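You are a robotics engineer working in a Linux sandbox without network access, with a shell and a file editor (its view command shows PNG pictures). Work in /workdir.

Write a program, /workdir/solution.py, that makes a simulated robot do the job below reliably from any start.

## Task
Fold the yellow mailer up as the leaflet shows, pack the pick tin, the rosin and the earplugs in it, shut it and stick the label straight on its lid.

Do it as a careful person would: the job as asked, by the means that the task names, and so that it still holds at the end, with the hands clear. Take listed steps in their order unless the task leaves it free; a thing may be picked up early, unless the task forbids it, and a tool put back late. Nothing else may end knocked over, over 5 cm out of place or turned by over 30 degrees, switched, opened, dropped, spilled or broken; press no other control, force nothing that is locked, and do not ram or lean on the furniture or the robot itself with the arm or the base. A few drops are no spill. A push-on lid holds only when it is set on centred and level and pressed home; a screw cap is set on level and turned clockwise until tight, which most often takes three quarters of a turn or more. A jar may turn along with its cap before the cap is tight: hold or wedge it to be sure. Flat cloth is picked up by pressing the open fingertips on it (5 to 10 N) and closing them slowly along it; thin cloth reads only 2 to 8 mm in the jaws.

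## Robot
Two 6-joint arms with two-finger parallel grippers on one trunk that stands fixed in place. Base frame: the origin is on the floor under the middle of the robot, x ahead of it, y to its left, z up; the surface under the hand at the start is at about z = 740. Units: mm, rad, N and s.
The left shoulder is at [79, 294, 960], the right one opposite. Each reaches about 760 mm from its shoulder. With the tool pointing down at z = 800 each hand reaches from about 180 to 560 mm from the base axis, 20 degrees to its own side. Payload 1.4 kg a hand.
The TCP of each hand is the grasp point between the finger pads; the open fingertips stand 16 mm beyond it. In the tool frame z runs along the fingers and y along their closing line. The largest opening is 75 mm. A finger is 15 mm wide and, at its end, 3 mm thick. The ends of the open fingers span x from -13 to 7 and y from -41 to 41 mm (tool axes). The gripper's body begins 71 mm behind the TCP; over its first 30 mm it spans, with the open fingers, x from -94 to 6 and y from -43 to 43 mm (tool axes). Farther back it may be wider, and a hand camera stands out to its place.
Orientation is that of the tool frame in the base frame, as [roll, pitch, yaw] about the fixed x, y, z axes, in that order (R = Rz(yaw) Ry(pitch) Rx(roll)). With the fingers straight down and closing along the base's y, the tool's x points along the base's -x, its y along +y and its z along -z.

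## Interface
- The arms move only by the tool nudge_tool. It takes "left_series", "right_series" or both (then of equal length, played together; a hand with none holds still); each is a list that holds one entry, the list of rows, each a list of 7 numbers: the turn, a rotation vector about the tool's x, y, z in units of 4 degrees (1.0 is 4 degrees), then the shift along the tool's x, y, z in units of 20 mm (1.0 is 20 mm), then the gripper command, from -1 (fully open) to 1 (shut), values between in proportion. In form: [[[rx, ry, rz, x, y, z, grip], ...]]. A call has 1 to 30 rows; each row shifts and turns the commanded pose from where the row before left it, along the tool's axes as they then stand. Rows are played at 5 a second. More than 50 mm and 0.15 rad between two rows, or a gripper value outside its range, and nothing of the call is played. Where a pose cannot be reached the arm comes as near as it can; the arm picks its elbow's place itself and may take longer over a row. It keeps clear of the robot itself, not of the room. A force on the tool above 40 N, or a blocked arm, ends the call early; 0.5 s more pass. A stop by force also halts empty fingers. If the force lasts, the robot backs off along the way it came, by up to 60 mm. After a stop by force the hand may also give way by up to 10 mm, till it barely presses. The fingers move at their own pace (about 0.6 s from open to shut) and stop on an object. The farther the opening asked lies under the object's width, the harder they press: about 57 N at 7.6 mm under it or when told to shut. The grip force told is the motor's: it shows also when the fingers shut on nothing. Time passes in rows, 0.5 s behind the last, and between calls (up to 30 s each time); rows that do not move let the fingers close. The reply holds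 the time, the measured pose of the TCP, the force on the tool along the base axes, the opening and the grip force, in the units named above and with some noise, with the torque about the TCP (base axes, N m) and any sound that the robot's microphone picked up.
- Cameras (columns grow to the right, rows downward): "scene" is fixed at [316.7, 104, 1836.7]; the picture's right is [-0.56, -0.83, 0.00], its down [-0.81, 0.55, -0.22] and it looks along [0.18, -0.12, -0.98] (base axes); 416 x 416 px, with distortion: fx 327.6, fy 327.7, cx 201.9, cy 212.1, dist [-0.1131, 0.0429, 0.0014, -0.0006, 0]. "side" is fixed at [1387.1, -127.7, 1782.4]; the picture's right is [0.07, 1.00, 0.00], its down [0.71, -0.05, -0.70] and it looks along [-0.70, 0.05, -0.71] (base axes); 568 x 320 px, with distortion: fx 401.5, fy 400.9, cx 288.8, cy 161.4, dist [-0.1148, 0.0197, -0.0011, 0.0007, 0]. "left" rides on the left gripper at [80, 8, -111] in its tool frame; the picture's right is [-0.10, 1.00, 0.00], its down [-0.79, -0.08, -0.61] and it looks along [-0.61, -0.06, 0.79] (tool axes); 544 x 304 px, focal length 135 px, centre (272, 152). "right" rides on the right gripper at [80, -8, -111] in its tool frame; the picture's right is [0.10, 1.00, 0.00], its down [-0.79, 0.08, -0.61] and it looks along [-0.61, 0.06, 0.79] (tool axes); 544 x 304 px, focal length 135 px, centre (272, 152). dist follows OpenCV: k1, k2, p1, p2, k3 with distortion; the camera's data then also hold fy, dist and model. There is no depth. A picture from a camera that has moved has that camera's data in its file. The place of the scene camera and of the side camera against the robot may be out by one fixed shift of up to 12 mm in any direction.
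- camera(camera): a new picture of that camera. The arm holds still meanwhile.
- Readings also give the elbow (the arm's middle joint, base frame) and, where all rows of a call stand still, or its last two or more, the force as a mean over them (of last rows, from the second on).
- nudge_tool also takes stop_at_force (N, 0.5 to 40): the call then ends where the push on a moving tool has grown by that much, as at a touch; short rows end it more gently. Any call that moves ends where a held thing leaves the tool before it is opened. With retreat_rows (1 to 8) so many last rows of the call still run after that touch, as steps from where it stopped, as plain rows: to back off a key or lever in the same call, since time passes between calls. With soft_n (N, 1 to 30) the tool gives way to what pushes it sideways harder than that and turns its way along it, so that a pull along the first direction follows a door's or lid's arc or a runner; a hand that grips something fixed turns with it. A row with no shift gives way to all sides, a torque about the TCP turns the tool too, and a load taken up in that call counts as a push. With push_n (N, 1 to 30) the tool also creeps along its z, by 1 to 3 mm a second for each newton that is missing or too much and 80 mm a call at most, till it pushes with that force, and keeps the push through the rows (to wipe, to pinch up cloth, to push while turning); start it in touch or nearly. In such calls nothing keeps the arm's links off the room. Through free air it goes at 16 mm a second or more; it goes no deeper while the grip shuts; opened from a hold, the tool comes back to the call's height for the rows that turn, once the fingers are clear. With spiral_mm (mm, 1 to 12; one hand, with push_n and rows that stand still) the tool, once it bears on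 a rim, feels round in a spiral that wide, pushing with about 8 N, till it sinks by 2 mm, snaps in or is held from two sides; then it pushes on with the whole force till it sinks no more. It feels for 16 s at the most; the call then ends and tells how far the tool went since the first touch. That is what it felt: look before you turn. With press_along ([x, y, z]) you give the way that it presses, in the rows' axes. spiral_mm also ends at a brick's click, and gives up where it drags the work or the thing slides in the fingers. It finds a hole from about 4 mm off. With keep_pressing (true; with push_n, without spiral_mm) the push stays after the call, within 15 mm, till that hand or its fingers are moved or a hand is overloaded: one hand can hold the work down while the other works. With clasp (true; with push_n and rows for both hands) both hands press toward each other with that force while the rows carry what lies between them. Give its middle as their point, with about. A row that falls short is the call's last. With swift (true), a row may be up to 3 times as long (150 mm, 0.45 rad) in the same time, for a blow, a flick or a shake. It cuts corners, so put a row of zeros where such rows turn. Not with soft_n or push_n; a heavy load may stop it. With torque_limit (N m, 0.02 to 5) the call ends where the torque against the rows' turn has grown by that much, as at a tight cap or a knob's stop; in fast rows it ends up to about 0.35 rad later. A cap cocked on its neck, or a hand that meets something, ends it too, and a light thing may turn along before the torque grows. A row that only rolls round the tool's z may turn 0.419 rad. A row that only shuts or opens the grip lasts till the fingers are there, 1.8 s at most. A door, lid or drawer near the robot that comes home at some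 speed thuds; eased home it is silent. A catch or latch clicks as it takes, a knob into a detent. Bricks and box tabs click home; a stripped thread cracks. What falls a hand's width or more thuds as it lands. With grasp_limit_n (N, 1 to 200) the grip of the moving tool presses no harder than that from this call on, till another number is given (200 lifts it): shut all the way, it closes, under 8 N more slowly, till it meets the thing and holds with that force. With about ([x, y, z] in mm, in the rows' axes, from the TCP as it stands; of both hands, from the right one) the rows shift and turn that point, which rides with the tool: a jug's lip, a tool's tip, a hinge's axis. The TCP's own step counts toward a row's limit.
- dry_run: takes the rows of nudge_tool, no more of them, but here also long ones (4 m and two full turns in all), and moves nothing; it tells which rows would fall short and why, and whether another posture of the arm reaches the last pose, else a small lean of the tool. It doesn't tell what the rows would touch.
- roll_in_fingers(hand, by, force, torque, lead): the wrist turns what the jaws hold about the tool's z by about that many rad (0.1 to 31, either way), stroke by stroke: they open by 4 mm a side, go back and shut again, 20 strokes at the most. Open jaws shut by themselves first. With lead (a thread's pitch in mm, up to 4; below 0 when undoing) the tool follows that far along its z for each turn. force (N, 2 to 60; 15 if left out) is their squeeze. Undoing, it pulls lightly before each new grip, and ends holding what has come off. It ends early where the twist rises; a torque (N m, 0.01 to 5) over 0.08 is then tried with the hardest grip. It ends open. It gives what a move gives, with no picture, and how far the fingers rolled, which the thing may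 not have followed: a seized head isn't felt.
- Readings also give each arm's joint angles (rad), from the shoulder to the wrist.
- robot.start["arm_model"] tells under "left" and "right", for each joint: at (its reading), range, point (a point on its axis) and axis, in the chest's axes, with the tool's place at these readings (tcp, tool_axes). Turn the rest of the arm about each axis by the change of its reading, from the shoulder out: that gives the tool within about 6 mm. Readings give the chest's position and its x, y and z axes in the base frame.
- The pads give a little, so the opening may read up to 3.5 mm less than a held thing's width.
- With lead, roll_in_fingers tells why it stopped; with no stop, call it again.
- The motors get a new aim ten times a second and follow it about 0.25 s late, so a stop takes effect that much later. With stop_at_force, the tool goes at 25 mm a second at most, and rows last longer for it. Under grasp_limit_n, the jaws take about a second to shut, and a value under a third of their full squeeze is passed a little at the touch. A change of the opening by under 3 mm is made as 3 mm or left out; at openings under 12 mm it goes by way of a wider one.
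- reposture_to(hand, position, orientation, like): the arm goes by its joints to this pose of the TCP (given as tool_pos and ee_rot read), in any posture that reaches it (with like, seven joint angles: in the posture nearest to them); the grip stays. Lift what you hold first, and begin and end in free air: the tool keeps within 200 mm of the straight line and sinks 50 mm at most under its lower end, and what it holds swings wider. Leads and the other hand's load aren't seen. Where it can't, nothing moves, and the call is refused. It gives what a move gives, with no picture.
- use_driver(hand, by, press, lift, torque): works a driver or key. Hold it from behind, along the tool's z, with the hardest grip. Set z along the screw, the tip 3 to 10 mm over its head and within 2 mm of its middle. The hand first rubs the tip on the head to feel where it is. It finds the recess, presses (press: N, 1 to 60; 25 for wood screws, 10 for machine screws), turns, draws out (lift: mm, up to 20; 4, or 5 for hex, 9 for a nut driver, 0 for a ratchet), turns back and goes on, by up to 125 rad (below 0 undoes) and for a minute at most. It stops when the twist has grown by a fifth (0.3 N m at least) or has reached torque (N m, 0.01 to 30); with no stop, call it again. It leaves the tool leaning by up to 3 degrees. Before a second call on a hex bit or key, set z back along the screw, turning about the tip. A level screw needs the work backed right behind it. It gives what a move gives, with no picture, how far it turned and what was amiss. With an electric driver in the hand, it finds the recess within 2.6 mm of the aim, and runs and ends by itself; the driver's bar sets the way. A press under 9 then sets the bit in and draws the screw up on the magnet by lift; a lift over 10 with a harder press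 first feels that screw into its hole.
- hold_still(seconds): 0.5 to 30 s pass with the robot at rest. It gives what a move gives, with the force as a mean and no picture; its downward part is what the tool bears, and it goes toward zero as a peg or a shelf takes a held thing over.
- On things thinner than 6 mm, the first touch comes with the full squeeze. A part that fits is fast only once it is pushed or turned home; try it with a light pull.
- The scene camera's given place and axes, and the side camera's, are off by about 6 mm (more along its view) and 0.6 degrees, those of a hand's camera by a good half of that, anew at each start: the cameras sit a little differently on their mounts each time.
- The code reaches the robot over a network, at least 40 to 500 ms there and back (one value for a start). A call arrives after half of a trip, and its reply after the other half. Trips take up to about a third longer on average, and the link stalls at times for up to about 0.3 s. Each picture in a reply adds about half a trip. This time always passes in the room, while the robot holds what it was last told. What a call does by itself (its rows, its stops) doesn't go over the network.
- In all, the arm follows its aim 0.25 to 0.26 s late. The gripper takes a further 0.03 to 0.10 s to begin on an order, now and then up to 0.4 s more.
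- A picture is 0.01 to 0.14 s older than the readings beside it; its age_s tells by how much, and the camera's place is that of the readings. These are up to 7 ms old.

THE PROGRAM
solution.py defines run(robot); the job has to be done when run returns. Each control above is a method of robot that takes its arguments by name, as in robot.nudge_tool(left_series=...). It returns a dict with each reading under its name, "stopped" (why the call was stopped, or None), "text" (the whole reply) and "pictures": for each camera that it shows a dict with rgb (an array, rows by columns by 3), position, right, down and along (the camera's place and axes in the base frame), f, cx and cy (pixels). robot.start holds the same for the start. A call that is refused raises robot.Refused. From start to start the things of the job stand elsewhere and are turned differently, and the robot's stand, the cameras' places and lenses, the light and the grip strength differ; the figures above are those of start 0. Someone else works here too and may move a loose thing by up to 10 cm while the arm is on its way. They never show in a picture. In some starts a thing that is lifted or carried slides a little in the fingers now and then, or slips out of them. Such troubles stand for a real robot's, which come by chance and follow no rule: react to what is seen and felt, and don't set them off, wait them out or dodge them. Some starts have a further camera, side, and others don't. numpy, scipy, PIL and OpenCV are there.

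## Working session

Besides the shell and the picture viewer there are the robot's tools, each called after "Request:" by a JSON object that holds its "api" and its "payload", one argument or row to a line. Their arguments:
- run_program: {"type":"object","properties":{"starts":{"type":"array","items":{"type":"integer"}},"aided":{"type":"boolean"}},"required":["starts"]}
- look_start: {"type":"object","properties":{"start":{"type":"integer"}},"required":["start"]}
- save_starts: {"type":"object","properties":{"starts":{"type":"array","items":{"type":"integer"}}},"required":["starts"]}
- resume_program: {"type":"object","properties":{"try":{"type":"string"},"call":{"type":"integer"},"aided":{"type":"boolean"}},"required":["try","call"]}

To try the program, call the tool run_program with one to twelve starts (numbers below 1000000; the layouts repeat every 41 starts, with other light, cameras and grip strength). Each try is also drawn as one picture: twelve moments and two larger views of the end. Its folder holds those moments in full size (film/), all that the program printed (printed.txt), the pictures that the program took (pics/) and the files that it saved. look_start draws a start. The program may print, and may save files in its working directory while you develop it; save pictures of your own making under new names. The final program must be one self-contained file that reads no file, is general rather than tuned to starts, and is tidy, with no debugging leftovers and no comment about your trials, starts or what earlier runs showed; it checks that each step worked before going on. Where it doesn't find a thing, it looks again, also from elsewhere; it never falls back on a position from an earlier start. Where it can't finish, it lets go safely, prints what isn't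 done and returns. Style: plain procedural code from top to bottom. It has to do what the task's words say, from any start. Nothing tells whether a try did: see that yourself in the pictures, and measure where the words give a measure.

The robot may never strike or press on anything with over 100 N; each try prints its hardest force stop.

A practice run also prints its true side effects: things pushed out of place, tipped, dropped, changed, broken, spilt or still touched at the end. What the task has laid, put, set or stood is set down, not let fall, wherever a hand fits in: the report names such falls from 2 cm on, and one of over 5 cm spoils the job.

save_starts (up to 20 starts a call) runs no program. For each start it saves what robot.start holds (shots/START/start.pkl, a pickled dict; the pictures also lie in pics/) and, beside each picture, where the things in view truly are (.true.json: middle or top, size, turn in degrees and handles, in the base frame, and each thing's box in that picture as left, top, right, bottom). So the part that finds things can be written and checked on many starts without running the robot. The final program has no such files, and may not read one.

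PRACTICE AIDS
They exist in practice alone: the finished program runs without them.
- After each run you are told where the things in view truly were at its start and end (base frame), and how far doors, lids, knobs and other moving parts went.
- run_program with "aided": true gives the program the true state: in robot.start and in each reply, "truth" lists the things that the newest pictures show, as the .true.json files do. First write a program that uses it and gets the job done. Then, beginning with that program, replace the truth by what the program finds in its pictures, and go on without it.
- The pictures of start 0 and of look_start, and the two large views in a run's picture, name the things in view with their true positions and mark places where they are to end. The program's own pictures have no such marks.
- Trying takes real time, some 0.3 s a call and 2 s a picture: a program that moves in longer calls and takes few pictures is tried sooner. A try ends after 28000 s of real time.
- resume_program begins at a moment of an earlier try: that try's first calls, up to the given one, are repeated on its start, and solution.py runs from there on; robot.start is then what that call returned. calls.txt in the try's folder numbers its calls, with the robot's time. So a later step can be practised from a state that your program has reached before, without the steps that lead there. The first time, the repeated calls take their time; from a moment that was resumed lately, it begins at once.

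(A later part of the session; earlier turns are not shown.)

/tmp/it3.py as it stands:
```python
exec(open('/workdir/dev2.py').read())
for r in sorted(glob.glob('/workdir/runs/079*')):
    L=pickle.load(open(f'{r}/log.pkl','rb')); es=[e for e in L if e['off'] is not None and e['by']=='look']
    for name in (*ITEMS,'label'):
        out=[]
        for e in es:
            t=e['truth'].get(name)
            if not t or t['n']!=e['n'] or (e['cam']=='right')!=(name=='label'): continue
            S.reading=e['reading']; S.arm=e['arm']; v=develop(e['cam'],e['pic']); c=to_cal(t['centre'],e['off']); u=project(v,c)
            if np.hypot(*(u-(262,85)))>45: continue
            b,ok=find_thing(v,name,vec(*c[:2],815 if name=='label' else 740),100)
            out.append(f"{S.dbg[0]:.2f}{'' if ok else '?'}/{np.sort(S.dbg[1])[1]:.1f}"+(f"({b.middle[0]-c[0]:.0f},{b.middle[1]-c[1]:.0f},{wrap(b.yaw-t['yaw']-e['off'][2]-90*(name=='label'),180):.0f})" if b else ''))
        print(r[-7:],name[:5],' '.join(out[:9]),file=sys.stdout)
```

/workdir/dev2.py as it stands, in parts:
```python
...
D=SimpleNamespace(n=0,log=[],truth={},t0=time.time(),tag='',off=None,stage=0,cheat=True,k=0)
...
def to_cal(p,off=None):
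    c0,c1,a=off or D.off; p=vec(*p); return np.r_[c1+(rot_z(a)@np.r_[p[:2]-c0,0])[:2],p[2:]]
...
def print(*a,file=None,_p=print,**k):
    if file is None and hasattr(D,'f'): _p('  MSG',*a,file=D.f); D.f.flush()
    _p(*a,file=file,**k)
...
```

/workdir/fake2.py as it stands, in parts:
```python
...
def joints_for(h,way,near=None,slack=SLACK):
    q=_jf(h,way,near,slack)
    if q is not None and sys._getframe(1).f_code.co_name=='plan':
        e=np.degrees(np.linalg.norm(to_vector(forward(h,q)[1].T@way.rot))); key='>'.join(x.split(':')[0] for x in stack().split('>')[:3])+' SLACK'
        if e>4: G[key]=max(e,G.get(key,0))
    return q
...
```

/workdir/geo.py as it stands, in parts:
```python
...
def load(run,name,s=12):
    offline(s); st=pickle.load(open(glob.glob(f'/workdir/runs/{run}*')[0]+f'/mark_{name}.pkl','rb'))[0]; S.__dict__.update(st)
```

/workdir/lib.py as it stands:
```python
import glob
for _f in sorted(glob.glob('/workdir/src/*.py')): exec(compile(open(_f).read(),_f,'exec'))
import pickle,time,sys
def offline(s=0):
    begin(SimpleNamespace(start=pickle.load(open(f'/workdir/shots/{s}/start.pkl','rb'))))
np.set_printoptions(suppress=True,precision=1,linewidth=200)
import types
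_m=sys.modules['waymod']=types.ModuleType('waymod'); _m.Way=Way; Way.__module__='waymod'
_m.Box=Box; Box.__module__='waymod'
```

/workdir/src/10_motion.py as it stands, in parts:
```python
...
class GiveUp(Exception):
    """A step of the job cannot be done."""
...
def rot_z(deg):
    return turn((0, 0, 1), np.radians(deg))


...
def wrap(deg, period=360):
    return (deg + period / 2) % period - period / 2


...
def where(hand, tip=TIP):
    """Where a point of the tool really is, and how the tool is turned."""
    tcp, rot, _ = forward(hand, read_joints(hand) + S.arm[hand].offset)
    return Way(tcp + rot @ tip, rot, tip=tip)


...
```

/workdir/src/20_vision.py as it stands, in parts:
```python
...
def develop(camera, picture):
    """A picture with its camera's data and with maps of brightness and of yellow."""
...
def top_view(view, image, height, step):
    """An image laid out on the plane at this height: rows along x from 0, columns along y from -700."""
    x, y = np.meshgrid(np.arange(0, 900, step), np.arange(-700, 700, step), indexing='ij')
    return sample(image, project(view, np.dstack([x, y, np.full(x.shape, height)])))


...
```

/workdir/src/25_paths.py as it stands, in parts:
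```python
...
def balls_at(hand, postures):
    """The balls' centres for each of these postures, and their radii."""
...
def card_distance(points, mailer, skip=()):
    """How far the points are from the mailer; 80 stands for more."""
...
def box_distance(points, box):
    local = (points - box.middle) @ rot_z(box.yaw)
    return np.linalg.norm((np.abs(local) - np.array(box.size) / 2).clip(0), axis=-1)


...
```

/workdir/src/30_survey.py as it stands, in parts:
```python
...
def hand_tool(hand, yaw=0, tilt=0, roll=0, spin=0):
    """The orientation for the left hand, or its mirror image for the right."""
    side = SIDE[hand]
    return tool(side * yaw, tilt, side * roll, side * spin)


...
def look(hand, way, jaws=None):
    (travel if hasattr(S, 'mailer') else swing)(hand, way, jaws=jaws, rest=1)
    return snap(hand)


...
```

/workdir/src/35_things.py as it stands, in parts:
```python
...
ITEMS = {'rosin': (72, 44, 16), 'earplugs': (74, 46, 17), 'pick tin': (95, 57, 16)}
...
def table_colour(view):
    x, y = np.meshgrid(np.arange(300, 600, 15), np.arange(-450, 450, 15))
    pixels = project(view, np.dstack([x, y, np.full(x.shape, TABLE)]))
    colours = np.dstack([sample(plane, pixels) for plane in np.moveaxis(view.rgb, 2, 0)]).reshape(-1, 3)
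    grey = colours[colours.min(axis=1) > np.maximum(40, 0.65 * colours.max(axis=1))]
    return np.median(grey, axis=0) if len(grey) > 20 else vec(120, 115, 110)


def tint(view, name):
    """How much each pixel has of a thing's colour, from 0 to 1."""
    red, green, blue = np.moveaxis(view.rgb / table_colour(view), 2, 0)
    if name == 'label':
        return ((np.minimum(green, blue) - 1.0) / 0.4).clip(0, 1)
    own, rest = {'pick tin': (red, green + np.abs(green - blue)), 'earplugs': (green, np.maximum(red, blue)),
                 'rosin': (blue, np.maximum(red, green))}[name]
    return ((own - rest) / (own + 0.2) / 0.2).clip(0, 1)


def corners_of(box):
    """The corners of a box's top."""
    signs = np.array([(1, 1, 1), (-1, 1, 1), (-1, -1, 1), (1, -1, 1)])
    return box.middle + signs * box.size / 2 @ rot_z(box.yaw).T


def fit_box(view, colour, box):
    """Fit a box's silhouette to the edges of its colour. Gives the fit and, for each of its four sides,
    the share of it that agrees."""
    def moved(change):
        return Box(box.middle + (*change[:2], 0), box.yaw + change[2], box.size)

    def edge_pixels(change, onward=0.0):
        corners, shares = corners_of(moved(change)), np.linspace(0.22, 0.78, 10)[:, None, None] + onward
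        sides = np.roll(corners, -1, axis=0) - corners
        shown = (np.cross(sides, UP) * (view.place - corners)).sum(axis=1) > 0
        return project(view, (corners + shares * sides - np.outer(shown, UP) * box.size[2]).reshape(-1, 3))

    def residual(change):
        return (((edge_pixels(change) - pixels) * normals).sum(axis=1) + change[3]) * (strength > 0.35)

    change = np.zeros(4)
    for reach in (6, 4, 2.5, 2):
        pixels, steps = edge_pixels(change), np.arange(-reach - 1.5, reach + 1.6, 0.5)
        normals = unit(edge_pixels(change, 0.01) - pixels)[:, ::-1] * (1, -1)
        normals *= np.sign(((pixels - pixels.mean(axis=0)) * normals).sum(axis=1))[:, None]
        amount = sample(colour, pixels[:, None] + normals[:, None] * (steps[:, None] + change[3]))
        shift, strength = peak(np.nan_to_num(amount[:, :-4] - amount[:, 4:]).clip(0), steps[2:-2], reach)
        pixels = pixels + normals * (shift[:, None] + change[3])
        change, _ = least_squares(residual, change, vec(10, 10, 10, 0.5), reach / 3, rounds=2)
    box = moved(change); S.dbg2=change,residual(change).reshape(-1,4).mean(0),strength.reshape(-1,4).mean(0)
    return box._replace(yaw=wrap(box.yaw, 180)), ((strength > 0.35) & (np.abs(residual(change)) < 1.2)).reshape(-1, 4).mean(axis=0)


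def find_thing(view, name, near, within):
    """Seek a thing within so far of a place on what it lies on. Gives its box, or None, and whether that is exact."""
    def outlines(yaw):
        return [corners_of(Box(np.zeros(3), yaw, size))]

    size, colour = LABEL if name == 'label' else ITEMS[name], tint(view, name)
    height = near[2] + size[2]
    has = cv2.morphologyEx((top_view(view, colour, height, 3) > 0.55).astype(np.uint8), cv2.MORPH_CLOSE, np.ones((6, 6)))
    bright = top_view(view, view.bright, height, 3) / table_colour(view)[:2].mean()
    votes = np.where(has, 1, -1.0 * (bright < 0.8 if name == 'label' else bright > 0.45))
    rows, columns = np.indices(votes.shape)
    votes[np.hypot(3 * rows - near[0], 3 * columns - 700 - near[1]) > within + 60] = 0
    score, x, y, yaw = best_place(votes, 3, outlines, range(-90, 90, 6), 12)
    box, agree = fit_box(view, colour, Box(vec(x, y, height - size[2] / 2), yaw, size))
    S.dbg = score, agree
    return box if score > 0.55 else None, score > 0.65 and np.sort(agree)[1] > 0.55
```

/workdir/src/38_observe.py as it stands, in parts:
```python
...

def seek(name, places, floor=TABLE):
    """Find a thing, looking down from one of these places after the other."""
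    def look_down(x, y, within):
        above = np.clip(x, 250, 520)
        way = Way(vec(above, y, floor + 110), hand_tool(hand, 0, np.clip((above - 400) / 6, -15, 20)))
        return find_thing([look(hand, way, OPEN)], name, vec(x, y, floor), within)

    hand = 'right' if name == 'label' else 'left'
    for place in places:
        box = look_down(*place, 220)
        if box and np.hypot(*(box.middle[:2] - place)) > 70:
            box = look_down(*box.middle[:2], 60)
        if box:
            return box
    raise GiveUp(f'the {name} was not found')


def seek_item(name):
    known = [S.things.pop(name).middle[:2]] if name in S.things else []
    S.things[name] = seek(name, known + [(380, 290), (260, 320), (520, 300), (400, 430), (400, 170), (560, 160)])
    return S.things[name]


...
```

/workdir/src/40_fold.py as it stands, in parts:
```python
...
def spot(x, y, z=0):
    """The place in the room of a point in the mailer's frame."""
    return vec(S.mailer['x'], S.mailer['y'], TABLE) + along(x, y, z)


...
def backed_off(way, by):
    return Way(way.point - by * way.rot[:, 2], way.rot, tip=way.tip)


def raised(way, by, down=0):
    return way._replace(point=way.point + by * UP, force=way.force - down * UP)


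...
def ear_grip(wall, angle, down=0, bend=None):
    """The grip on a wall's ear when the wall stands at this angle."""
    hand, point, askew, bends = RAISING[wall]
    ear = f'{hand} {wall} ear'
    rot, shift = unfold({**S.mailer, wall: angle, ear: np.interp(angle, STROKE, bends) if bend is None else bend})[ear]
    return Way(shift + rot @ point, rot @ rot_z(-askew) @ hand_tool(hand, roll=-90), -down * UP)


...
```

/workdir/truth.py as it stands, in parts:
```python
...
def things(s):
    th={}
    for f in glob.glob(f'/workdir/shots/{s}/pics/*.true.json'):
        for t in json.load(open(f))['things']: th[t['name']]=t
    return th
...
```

```bash
cd /workdir; python - <<'E'
s=open('src/35_things.py').read()
old=s[s.index("    box = moved(change); S.dbg2"):s.index("\n\ndef find_thing")]
new='''    return moved(change), ((strength > 0.35) & (np.abs(residual(change)) < 1.2)).reshape(-1, 4).mean(axis=0)
'''
s=s.replace(old,new).replace("return Box(box.middle + (*change[:2], 0), box.yaw + change[2], box.size)","return Box(box.middle + (*change[:2], 0), wrap(box.yaw + change[2], 180), box.size)") if 0 else s.replace(old,new)
s=s.replace("return box if score > 0.55 else None, score","return box._replace(yaw=wrap(box.yaw, 180)) if score > 0.55 else None, score")
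s=s.replace("return ((np.minimum(green, blue) - 1.0) / 0.4).clip(0, 1)","return ((np.minimum(green, blue) - 0.9) / 0.4).clip(0, 1)")
open('src/35_things.py','w').write(s)
E
sed -i "s/if np.hypot(\*(u-(262,85)))>45: continue/if np.hypot(*(u-(262,85)))>(70 if name=='label' else 45): continue/; s/out\[:9\]/out[:6]/" /tmp/it3.py; python /tmp/it3.py
```

```text
_start0 rosin 0.87/1.0(-3,3,-0) 0.86/1.0(-4,2,-0)
_start0 earpl 
_start0 pick  0.92/1.0(-4,2,0) 0.91/1.0(-6,1,0) 0.90/1.0(-6,1,0) 0.91/1.0(-5,1,-0) 0.92/1.0(-4,2,0)
_start0 label 0.66/1.0(-1,-4,1)
start12 rosin 0.90/1.0(2,2,-0) 0.85/1.0(6,1,-5) 0.83/0.8(6,0,-5) 0.84/1.0(2,2,-0) 0.85/1.0(1,-1,-1)
start12 earpl 0.86/1.0(2,2,-1) 0.80/1.0(4,1,1) 0.80/1.0(2,3,0) 0.79/1.0(4,0,-0) 0.87/1.0(1,3,-0) 0.87/1.0(3,3,0)
start12 pick  0.92/1.0(-2,2,-0) 0.93/1.0(-3,1,-1) 0.94/1.0(-2,1,-1) 0.93/1.0(-2,2,0) 0.86/1.0(-2,2,-1)
start12 label 0.76/0.8(-10,-4,0)
start14 rosin 0.89/1.0(0,4,-1) 0.90/1.0(0,3,-1)
start14 earpl 0.87/1.0(1,3,-0)
start14 pick  0.85/1.0(-0,5,-0) 0.88/1.0(-1,5,-0) 0.87/1.0(-1,5,-0) 0.91/1.0(-3,3,-1)
start14 label 0.57?/0.7(-1,-4,0) 0.83/1.0(-1,-3,1)
_start2 rosin 0.83/1.0(5,3,-0) 0.85/1.0(6,-1,-1) 0.84/1.0(4,-0,-0) 0.85/1.0(4,0,-0) 0.83/1.0(5,-1,-0) 0.83/1.0(3,3,-0)
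_start2 earpl 0.81/1.0(5,4,-1) 0.85/1.0(6,-0,-1) 0.83/1.0(4,1,-1) 0.87/1.0(5,4,-0) 0.86/1.0(5,1,-1) 0.87/1.0(4,3,-1)
_start2 pick  0.82/1.0(3,1,-0) 0.80/1.0(2,0,-0) 0.80/1.0(2,1,-0) 0.92/1.0(1,3,0) 0.90/1.0(-1,3,-1) 0.90/1.0(-1,4,-1)
_start2 label 0.74/0.8(-2,-2,0)
start26 rosin 0.90/1.0(-2,4,-1) 0.90/1.0(0,2,-1) 0.90/1.0(-1,3,-1) 0.90/1.0(-2,2,-1) 0.89/1.0(-0,5,0)
start26 earpl 0.84/0.9(3,1,-0) 0.86/1.0(0,1,-0) 0.86/1.0(1,1,-0) 0.87/1.0(1,1,-1) 0.87/1.0(-2,4,-1) 0.86/1.0(-2,5,0)
start26 pick  0.90/1.0(-4,3,-1) 0.90/1.0(-3,3,-0) 0.90/1.0(-3,3,-1) 0.87/1.0(-6,2,-0) 0.90/1.0(-4,5,-0) 0.89/1.0(-3,2,-0)
start26 label 0.72/1.0(-3,2,-1)
_start3 rosin 0.85/1.0(-2,-1,-0) 0.83/1.0(-3,-1,0) 0.86/1.0(-1,-0,0) 0.88/1.0(-2,0,-0) 0.88/1.0(-2,0,-0) 0.86/1.0(-2,-1,-0)
_start3 earpl 0.85/1.0(-0,1,-1) 0.85/1.0(-0,1,-1) 0.86/1.0(0,1,0) 0.85/1.0(-1,1,-1) 0.87/1.0(-2,2,-1) 0.87/1.0(-2,3,-0)
_start3 pick  0.91/1.0(-2,-1,-1) 0.92/1.0(-1,0,-0) 0.92/1.0(-2,2,-1) 0.93/1.0(-6,-0,0) 0.93/1.0(-5,0,-0) 0.92/1.0(-5,1,0)
_start3 label 0.63?/0.8(1,-4,1)
_start5 rosin 0.92/1.0(-0,1,-0) 0.94/1.0(-1,1,-1) 0.95/1.0(-1,5,-0)
_start5 earpl 0.85/1.0(-1,3,-1) 0.86/1.0(-2,3,-1) 0.86/1.0(-1,2,-1) 0.84/1.0(-1,5,-1)
_start5 pick  0.90/1.0(-1,3,-0) 0.83/1.0(-1,2,-1)
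_start5 label 0.28?/0.3 0.72/1.0(-3,-5,-0)
_start7 rosin 0.89/1.0(3,2,-1) 0.91/1.0(1,2,-1) 0.90/1.0(2,2,-2)
_start7 earpl 0.87/1.0(2,4,-1) 0.86/1.0(2,2,-2)
_start7 pick  0.91/1.0(-0,4,-1)
_start7 label 0.33?/0.6 0.56?/0.8(-0,-3,-1)
```

```bash
cd /workdir; python - <<'E'
s=open('src/35_things.py').read()
old=s[s.index("def tint("):s.index("def corners_of")]
new='''def tint(view, name):
    """How much each pixel speaks for a thing's colour (1) or against it (-1). The label is bright on a dark feeder."""
    red, green, blue = np.moveaxis(view.rgb / table_colour(view), 2, 0)
    if name == 'label':
        return ((np.minimum(green, blue) - 0.8) / 0.3).clip(-1, 2.5)
    own, rest = {'pick tin': (red, green + np.abs(green - blue)), 'earplugs': (green, np.maximum(red, blue)),
                 'rosin': (blue, np.maximum(red, green))}[name]
    return ((own - rest) / (own + 0.2) / 0.1 - 1).clip(-1, 1)


'''
s=s.replace(old,new)
old=s[s.index("    has = cv2.morphologyEx"):s.index("    rows, columns = np.indices")]
new='''    counts = top_view(view, colour * ((view.bright > 45) | (colour > 0) | (name == 'label')), height, 3)
    votes = cv2.morphologyEx(np.nan_to_num(counts).clip(-1, 1), cv2.MORPH_CLOSE, np.ones((6, 6)))
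'''
s=s.replace(old,new).replace("strength > 0.35","strength > 0.4")
open('src/35_things.py','w').write(s)
E
python /tmp/it3.py | grep -v "rosin\|earpl" | cut -c1-150
cat > /tmp/it5.py <<'E'
exec(open('/workdir/dev2.py').read())
# all look pictures, whole range: false positives and misses
for r in sorted(glob.glob('/workdir/runs/079*')):
    L=pickle.load(open(f'{r}/log.pkl','rb')); es=[e for e in L if e['off'] is not None and e['by'] in('look',)]
    for name in (*ITEMS,'label'):
        out=[]
        for e in es[:12]:
            t=e['truth'].get(name)
            if not t or (e['cam']=='right')!=(name=='label'): continue
            S.reading=e['reading']; S.arm=e['arm']; v=develop(e['cam'],e['pic']); c=to_cal(t['centre'],e['off']); p=where(e['cam']).point
            b,ok=find_thing(v,name,vec(*p[:2],815 if name=='label' else 740),220)
            out.append(f"{S.dbg[0]:.2f}{'' if ok else '?'}"+(f"({np.hypot(*(b.middle-c)[:2]):.0f})" if b else ''))
        print(r[-7:],name[:5],' '.join(out),file=sys.stdout)
E
python /tmp/it5.py
```

```text
_start0 pick  0.89/1.0(-4,2,0) 0.86/1.0(-6,1,0) 0.88/1.0(-6,1,0) 0.85/1.0(-5,1,-0) 0.87/1.0(-4,2,0)
_start0 label 0.75/1.0(-1,-4,1)
start12 pick  0.81/1.0(-2,2,-0) 0.84/1.0(-3,1,-1) 0.84/1.0(-2,1,-1) 0.84/1.0(-2,2,0) 0.83/1.0(-2,2,-1)
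start12 label 0.61?/0.9(-9,-4,0)
start14 pick  0.78/1.0(-0,5,-0) 0.82/1.0(-1,5,-0) 0.81/1.0(-1,5,-0) 0.86/1.0(-3,3,-1)
start14 label 0.77/0.8(-1,-4,0) 0.76/1.0(-1,-3,0)
_start2 pick  0.83/1.0(3,1,-0) 0.85/1.0(2,0,-0) 0.84/1.0(2,1,-0) 0.86/1.0(1,3,0) 0.82/1.0(-1,3,-1) 0.84/1.0(-1,4,-1)
_start2 label 0.64?/0.9(-2,-2,-0)
start26 pick  0.82/1.0(-4,3,-1) 0.84/1.0(-3,3,-0) 0.82/1.0(-3,3,-1) 0.84/1.0(-6,2,-0) 0.85/1.0(-4,5,-0) 0.83/1.0(-3,2,-0)
start26 label 0.63?/1.0(-3,2,-1)
_start3 pick  0.86/1.0(-2,-1,-1) 0.86/1.0(-1,0,-0) 0.87/1.0(-2,2,-0) 0.86/1.0(-6,-0,0) 0.88/1.0(-5,0,-0) 0.88/1.0(-5,1,0)
_start3 label 0.71/1.0(1,-5,-0)
_start5 pick  0.86/1.0(-1,3,-0) 0.80/1.0(-1,2,-1)
_start5 label 0.55?/1.0 0.76/1.0(-3,-5,-0)
_start7 pick  0.80/1.0(-0,4,-1)
_start7 label 0.57?/1.0(-2,-5,-1) 0.77/1.0(0,-3,-0)
_start0 rosin 0.75(5) 0.86(4) 0.78(6) 0.77(6) 0.35? 0.86(5) 0.29? 0.33? 0.32? 0.31? 0.81(5)
_start0 earpl 0.82(4) 0.43? 0.83(5) 0.81(5) 0.78(6) 0.37? 0.84(7) 0.71(5) 0.85(3) 0.63?(4) 0.48?
_start0 pick  0.89(5) 0.36? 0.86(6) 0.88(6) 0.71(6) 0.41? 0.82(5) 0.85(6) 0.69(3) 0.87(5) 0.33?
_start0 label 0.75(4)
start12 rosin 0.53? 0.32? 0.87(3) 0.92(3) 0.51? 0.50? 0.53? 0.34? 0.74(3) 0.90(6) 0.88(5)
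start12 earpl 0.86(3) 0.74(1) 0.40? 0.47? 0.84(2) 0.84(2) 0.85(1) 0.74(1) 0.85(3) 0.82(4) 0.82(4)
start12 pick  0.56?(3) 0.77(3) 0.27? 0.34? 0.60?(4) 0.61?(3) 0.81(3) 0.76(2) 0.57?(3) 0.34? 0.52?
start12 label 0.61?(10)
start14 rosin 0.83(3) 0.88(4) 0.82(4) 0.61?(4) 0.82(5) 0.38? 0.89(3) 0.50? 0.37?
start14 earpl 0.81(4) 0.39? 0.80(5) 0.87(4) 0.79(5) 0.31? 0.44? 0.85(8) 0.59?(5)
start14 pick  0.78(5) 0.34? 0.82(5) 0.26? 0.81(5) 0.79(6) 0.40? 0.74(5) 0.86(4)
start14 label 0.77(4) 0.72(1) 0.76(3)
_start2 rosin 0.74(3) 0.79(6) 0.75(2) 0.30? 0.83(6) 0.72(3) 0.71(2) 0.82(4) 0.78(6) 0.38? 0.75(2)
_start2 earpl 0.67(4) 0.82(6) 0.69(3) 0.36? 0.83(6) 0.68(4) 0.83(4) 0.81(4) 0.86(6) 0.68(2) 0.68(3)
_start2 pick  0.83(3) 0.24? 0.85(2) 0.75(4) 0.23? 0.84(2) 0.86(3) 0.24? 0.38? 0.82(3) 0.83(3)
_start2 label 0.64?(3)
start26 rosin 0.31? 0.31? 0.86(2) 0.88(5) 0.29? 0.61?(20) 0.30? 0.31? 0.29? 0.30?
start26 earpl 0.84(3) 0.45? 0.73(3) 0.78(4) 0.85(2) 0.86(1) 0.84(3) 0.42? 0.84(5) 0.84(4)
start26 pick  0.82(5) 0.76(6) 0.29? 0.33? 0.84(4) 0.42? 0.82(5) 0.75(7) 0.84(6) 0.85(6)
start26 label 0.58?(24) 0.65?(129)
_start3 rosin 0.69(5) 0.79(2) 0.72(5) 0.29? 0.78(3) 0.74(2) 0.70(3) 0.28? 0.76(4)
_start3 earpl 0.45? 0.87(1) 0.39? 0.30? 0.85(3) 0.86(1) 0.44? 0.30? 0.86(4)
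_start3 pick  0.88(4) 0.43? 0.88(4) 0.52? 0.45? 0.30? 0.88(3) 0.52? 0.45?
_start3 label 0.55? 0.66(3) 0.71(5)
_start5 rosin 0.77(3) 0.93(1) 0.79(3) 0.55? 0.91(2) 0.66(9) 0.83(1) 0.52? 0.75(4)
_start5 earpl 0.82(3) 0.48? 0.81(4) 0.50? 0.31? 0.84(10) 0.84(2) 0.86(2) 0.82(5)
_start5 pick  0.70(4) 0.51? 0.74(3) 0.85(5) 0.46? 0.54? 0.86(3) 0.33? 0.71(4)
_start5 label 0.58?(123) 0.68(3) 0.76(6)
_start7 rosin 0.79(2) 0.89(3) 0.79(3) 0.30? 0.90(2) 0.43? 0.65(5) 0.76(4) 0.30?
_start7 earpl 0.79(5) 0.49? 0.77(6) 0.30? 0.57?(8) 0.82(11) 0.85(4) 0.77(6) 0.29?
_start7 pick  0.83(6) 0.46? 0.85(7) 0.77(7) 0.39? 0.76(12) 0.32? 0.86(7) 0.80(7)
_start7 label 0.57?(5) 0.73(2) 0.77(3)
```

```bash
cd /workdir; python - <<'E'
s=open('src/35_things.py').read()
s=s.replace("if score > 0.55 else None, score > 0.65 and np.sort(agree)[1] > 0.55","if score > 0.5 else None, score > 0.58 and np.sort(agree)[1] > 0.65").replace("    S.dbg = score, agree\n","")
open('src/35_things.py','w').write(s)
s=open('src/38_observe.py').read()
old=s[s.index("def seek(name, places"):s.index("def seek_item")]
new='''def seek(name, places, floor=TABLE):
    """Find a thing, looking down from one of these places after the other and then from right above it."""
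    def look_down(x, y, within):
        above = np.clip(x, 230, 520)
        rot = hand_tool(hand, 0, np.clip((above - 400) / 6, -15, 20))
        view = look(hand, Way(vec(above, y, floor), rot, tip=TIP + (15, 0, 110)), OPEN)
        return find_thing(view, name, vec(x, y, floor), within)

    hand = 'right' if name == 'label' else 'left'
    for place in places:
        with contextlib.suppress(Mishap):
            box, exact = look_down(*place, 220)
            if box and (not exact or np.hypot(*(box.middle[:2] - place)) > 50):
                box, exact = look_down(*box.middle[:2], 60)
            if exact:
                return box
    raise GiveUp(f'the {name} was not found')


'''
open('src/38_observe.py','w').write(s.replace(old,new))
E
cat >> dev2.py <<'E'
def load_mark(run,call):
    st,D.n,D.truth,D.off,D.stage=pickle.load(open(glob.glob(f'/workdir/runs/{run}*')[0]+f'/mark_{call}.pkl','rb')); S.__dict__.update(st)
def gaps(h,q):
    c,r=balls_at(h,q); c=c[0]; o,ro=balls_at(OTHER[h],S.arm[OTHER[h]].goal); g={'arm':(cdist(c,o[0])-ro).min(1)-r,'card':card_distance(c,S.mailer)-r,'table':c[:,2]-TABLE-r}
    g.update({k:box_distance(c,b)-r for k,b in S.things.items()}); return {k:(round(v.min()),int(v.argmin()),np.round(c[v.argmin()]).tolist()) for k,v in g.items() if v.min()<30}
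E
cat > /tmp/b.py <<'E'
exec(open('/workdir/dev2.py').read())
load_mark('079_start12',215); S.arm['right'].opening=26
g=ear_grip('front',0,bend=44)
for b in (50,42,30,0): print(b,gaps('right',joints_for('right',backed_off(g,b))))
load_mark('079_start3',298); S.arm['left'].opening=0
w=Way(spot(0,225,3),rot_z(31-15.5)@hand_tool('left',0,0,-10))
for b in (35,20,10,0): print(b,gaps('left',joints_for('left',raised(w,b))))
print(len(balls_at('left',S.arm['left'].goal)[1]))
E
python /tmp/b.py; sed -n 1,60p geo.py | cut -c1-200
```

```text
50 {'card': (28, 17, [295.0, -156.0, 804.0]), 'stand': (3, 58, [185.0, -249.0, 836.0])}
42 {'card': (21, 17, [298.0, -150.0, 799.0]), 'stand': (5, 58, [187.0, -243.0, 832.0])}
30 {'card': (13, 17, [301.0, -141.0, 792.0]), 'table': (24, 18, [308.0, -161.0, 770.0]), 'stand': (9, 58, [191.0, -234.0, 824.0])}
0 {'card': (5, 19, [314.0, -128.0, 785.0]), 'table': (7, 18, [317.0, -139.0, 753.0]), 'stand': (18, 58, [200.0, -212.0, 807.0])}
35 {'card': (28, 39, [350.0, 196.0, 879.0])}
20 {'card': (18, 17, [265.0, 196.0, 767.0]), 'table': (21, 17, [265.0, 196.0, 767.0]), 'stand': (20, 58, [181.0, 192.0, 887.0])}
10 {'card': (8, 17, [265.0, 196.0, 757.0]), 'table': (11, 17, [265.0, 196.0, 757.0]), 'stand': (12, 58, [181.0, 192.0, 877.0])}
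0 {'card': (-2, 17, [265.0, 196.0, 747.0]), 'table': (1, 17, [265.0, 196.0, 747.0]), 'stand': (5, 58, [181.0, 192.0, 867.0])}
62
from lib import *
def _box(x,y,z,s=6):
    g=[np.linspace(a,b,max(2,int(abs(b-a)/s)+1)) for a,b in (x,y,z)]; P=np.array(np.meshgrid(*g,indexing='ij')); m=np.ones(P.shape[1:],bool); m[1:-1,1:-1,1:-1]=0
    return P[:,m].T
_F=[]
for z in np.r_[np.arange(14,-56,-4.),-62,-70]:
    lo=np.interp(-z,[-14,10,30,45,55],[-5,-25,-45,-68,-98]); t=np.interp(-z,[-14,10,35,52],[3,8,15,25])
    for x in np.linspace(lo,5,int((5-lo)/7)+2): _F+=[(x,0,z),(x,t,z)]
    for y in np.linspace(0,t,int(t/6)+2)[1:-1]: _F+=[(lo,y,z),(5,y,z)]
_F=np.array(_F)
_B=[_box((-94,6),(-43,43),(-92,-70),8)]
_B.append(np.array([(-44+31*cos(a),31*sin(a),z) for a in range(0,360,24) for z in range(-100,-205,-12)]))
def hand_points(hand,jaws):
    s=SIDE[hand]*8; cam=np.vstack([_box((69,91),(s-11,s+11),(-124,-100),11),[(x,s*x/80,-120) for x in range(-10,70,8)]])
    parts=[('f+',_F+(0,jaws/2,0)),('f-',(_F+(0,jaws/2,0))*(1,-1,1)),('rail',_B[0]),('motor',_B[1]),('cam',cam)]
    return np.vstack([p for _,p in parts]),np.concatenate([[n]*len(p) for n,p in parts])
def links(hand,q):
    arm=S.arm[hand]; rot,shift,pts=np.eye(3),np.zeros(3),[]
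    for point,axis,angle in zip(arm.points,arm.axes,q-arm.at):
        pts.append(rot@point+shift); rot=rot@turn(axis,angle); shift=pts[-1]-rot@point
    return np.array(pts)
def panel_dist(P,mailer,names=None):
    out={}
    for name,(rot,shift) in unfold(mailer).items():
        if names and name not in names: continue
        L=(P-shift)@rot; c=np.array(PANELS[name].outline,float); s=np.roll(c,-1,0)-c
        near=(np.abs(L[:,2])<70)&(L[:,:2]>c.min(0)-70).all(1)&(L[:,:2]<c.max(0)+70).all(1); d=np.full(len(P),70.)
        if near.any():
            o=L[near,None,:2]-c; cr=s[:,0]*o[...,1]-s[:,1]*o[...,0]; inside=(cr>=0).all(1)|(cr<=0).all(1)
            t=((o*s).sum(-1)/(s*s).sum(-1)).clip(0,1); e=np.linalg.norm(o-t[...,None]*s,axis=-1).min(1)*~inside
            d[near]=np.hypot(e,L[near,2])-1.5
        out[name]=d
    return out
_C={}
def cloud(hand,way,jaws,q=None):
    if (hand,jaws) not in _C: _C[hand,jaws]=hand_points(hand,jaws)
    P,N=_C[hand,jaws]; tcp=way.point-way.rot@way.tip; W=P@way.rot.T+tcp; far=np.maximum(14-P[:,2],0); r=np.zeros(len(P))
    if q is not None:
        k=links(hand,q); A=np.vstack([np.linspace(k[2],k[3],14),np.linspace(k[3],k[4],4),[k[5]]])
        W=np.vstack([W,A]); N=np.r_[N,['arm']*len(A)]; far=np.r_[far,[300]*len(A)]; r=np.r_[r,[36]*len(A)]
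    return W,N,far,r
def clear(hand,way,jaws,mailer,touch=(),near=None,other=None,want=14):
    """worst (margin, what); margin is scaled so that near the fingertips less is asked of panels in touch"""
    q=joints_for(hand,way,near)
    if q is None: return (-99,'reach'),None
    W,N,far,r=cloud(hand,way,jaws,q); res=[]
    D=panel_dist(W,mailer); D['table']=W[:,2]-TABLE
    for name,d in D.items():
        d=d-r
        for t in touch:
            if t=='table'==name: d=np.where(far>60,d+5,d+12)
            elif t==name: d=np.where(far>25,d+5,99)
            elif t[0]==name:
                m=np.char.startswith(N,t[2]); rot,shift=unfold(mailer)[name]; z=((W-shift)@rot)[:,2]*t[1]
                over=d<np.abs(z)-1.4
                d=np.where(m,np.where(over,z+10,d+10),d)
        i=d.argmin(); res.append((round(float(d[i]-.2*(d<2).sum()),1),f'{N[i]}/{name}'))
    d=np.hypot(np.maximum(W[:,0]-160,0),np.maximum(np.abs(W[:,2]-825)-25,0))-r+8; i=d.argmin(); res.append((round(float(d[i]),1),f'{N[i]}/slab'))
    lim=S.arm[hand].limits; res.append((round(float(np.minimum(q-lim[:,0],lim[:,1]-q).min())*100,1),'joint'))
    res.append((round(float(3.05-q[2])*60,1),'elbow'))
```

```bash
cd /workdir; ls runs/079_start26 | head -40 | tr '\n' ' '; ls runs/079_start26/pics | wc -l; ls runs/079_start26/film; sed -n '508,535p' runs/079_start26/calls.txt | cut -c1-200; python - <<'E'
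import pickle,sys
exec(open('/workdir/dev2.py').read())
L=pickle.load(open('runs/079_start26/log.pkl','rb')); print(len(L),[(e['n'],e['cam'][0]) for e in L if e['n']>480])
E
```

```text
calls.txt film film.png log.pkl mark_125.pkl mark_198.pkl mark_252.pkl mark_280.pkl mark_295.pkl mark_310.pkl mark_326.pkl mark_341.pkl mark_356.pkl mark_369.pkl mark_38.pkl mark_382.pkl mark_409.pkl mark_431.pkl mark_481.pkl mark_508.pkl mark_534.pkl mark_566.pkl out.txt pics printed.txt solution.py 252
00_0s.png
01_52s.png
02_106s.png
03_205s.png
04_313s.png
05_439s.png
06_566s.png
07_639s.png
08_743s.png
09_930s.png
10_1050s.png
11_1156s.png
508 1000.9 s camera
509 1005.4 s nudge_tool
510 1006.5 s nudge_tool
511 1008.7 s nudge_tool
512 1010.8 s nudge_tool
513 1012.0 s nudge_tool
514 1013.0 s nudge_tool
515 1014.0 s nudge_tool
516 1015.7 s nudge_tool
517 1016.9 s nudge_tool
518 1018.3 s nudge_tool
519 1019.5 s nudge_tool
520 1022.9 s nudge_tool
521 1024.8 s nudge_tool
522 1027.1 s nudge_tool
523 1028.5 s nudge_tool
524 1035.1 s nudge_tool
525 1036.1 s nudge_tool
526 1037.5 s nudge_tool
527 1039.9 s nudge_tool
528 1041.6 s nudge_tool
529 1042.7 s nudge_tool
530 1047.1 s nudge_tool
531 1049.9 s nudge_tool
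532 1050.0 s camera
533 1050.1 s camera
534 1050.2 s camera
535 1054.0 s nudge_tool
122 [(481, 's'), (506, 'l'), (507, 'r'), (508, 's'), (532, 'l'), (533, 'r'), (534, 's'), (546, 'l'), (547, 'r'), (548, 's'), (564, 'l'), (565, 'r'), (566, 's'), (578, 'l'), (579, 'r'), (580, 's')]
```

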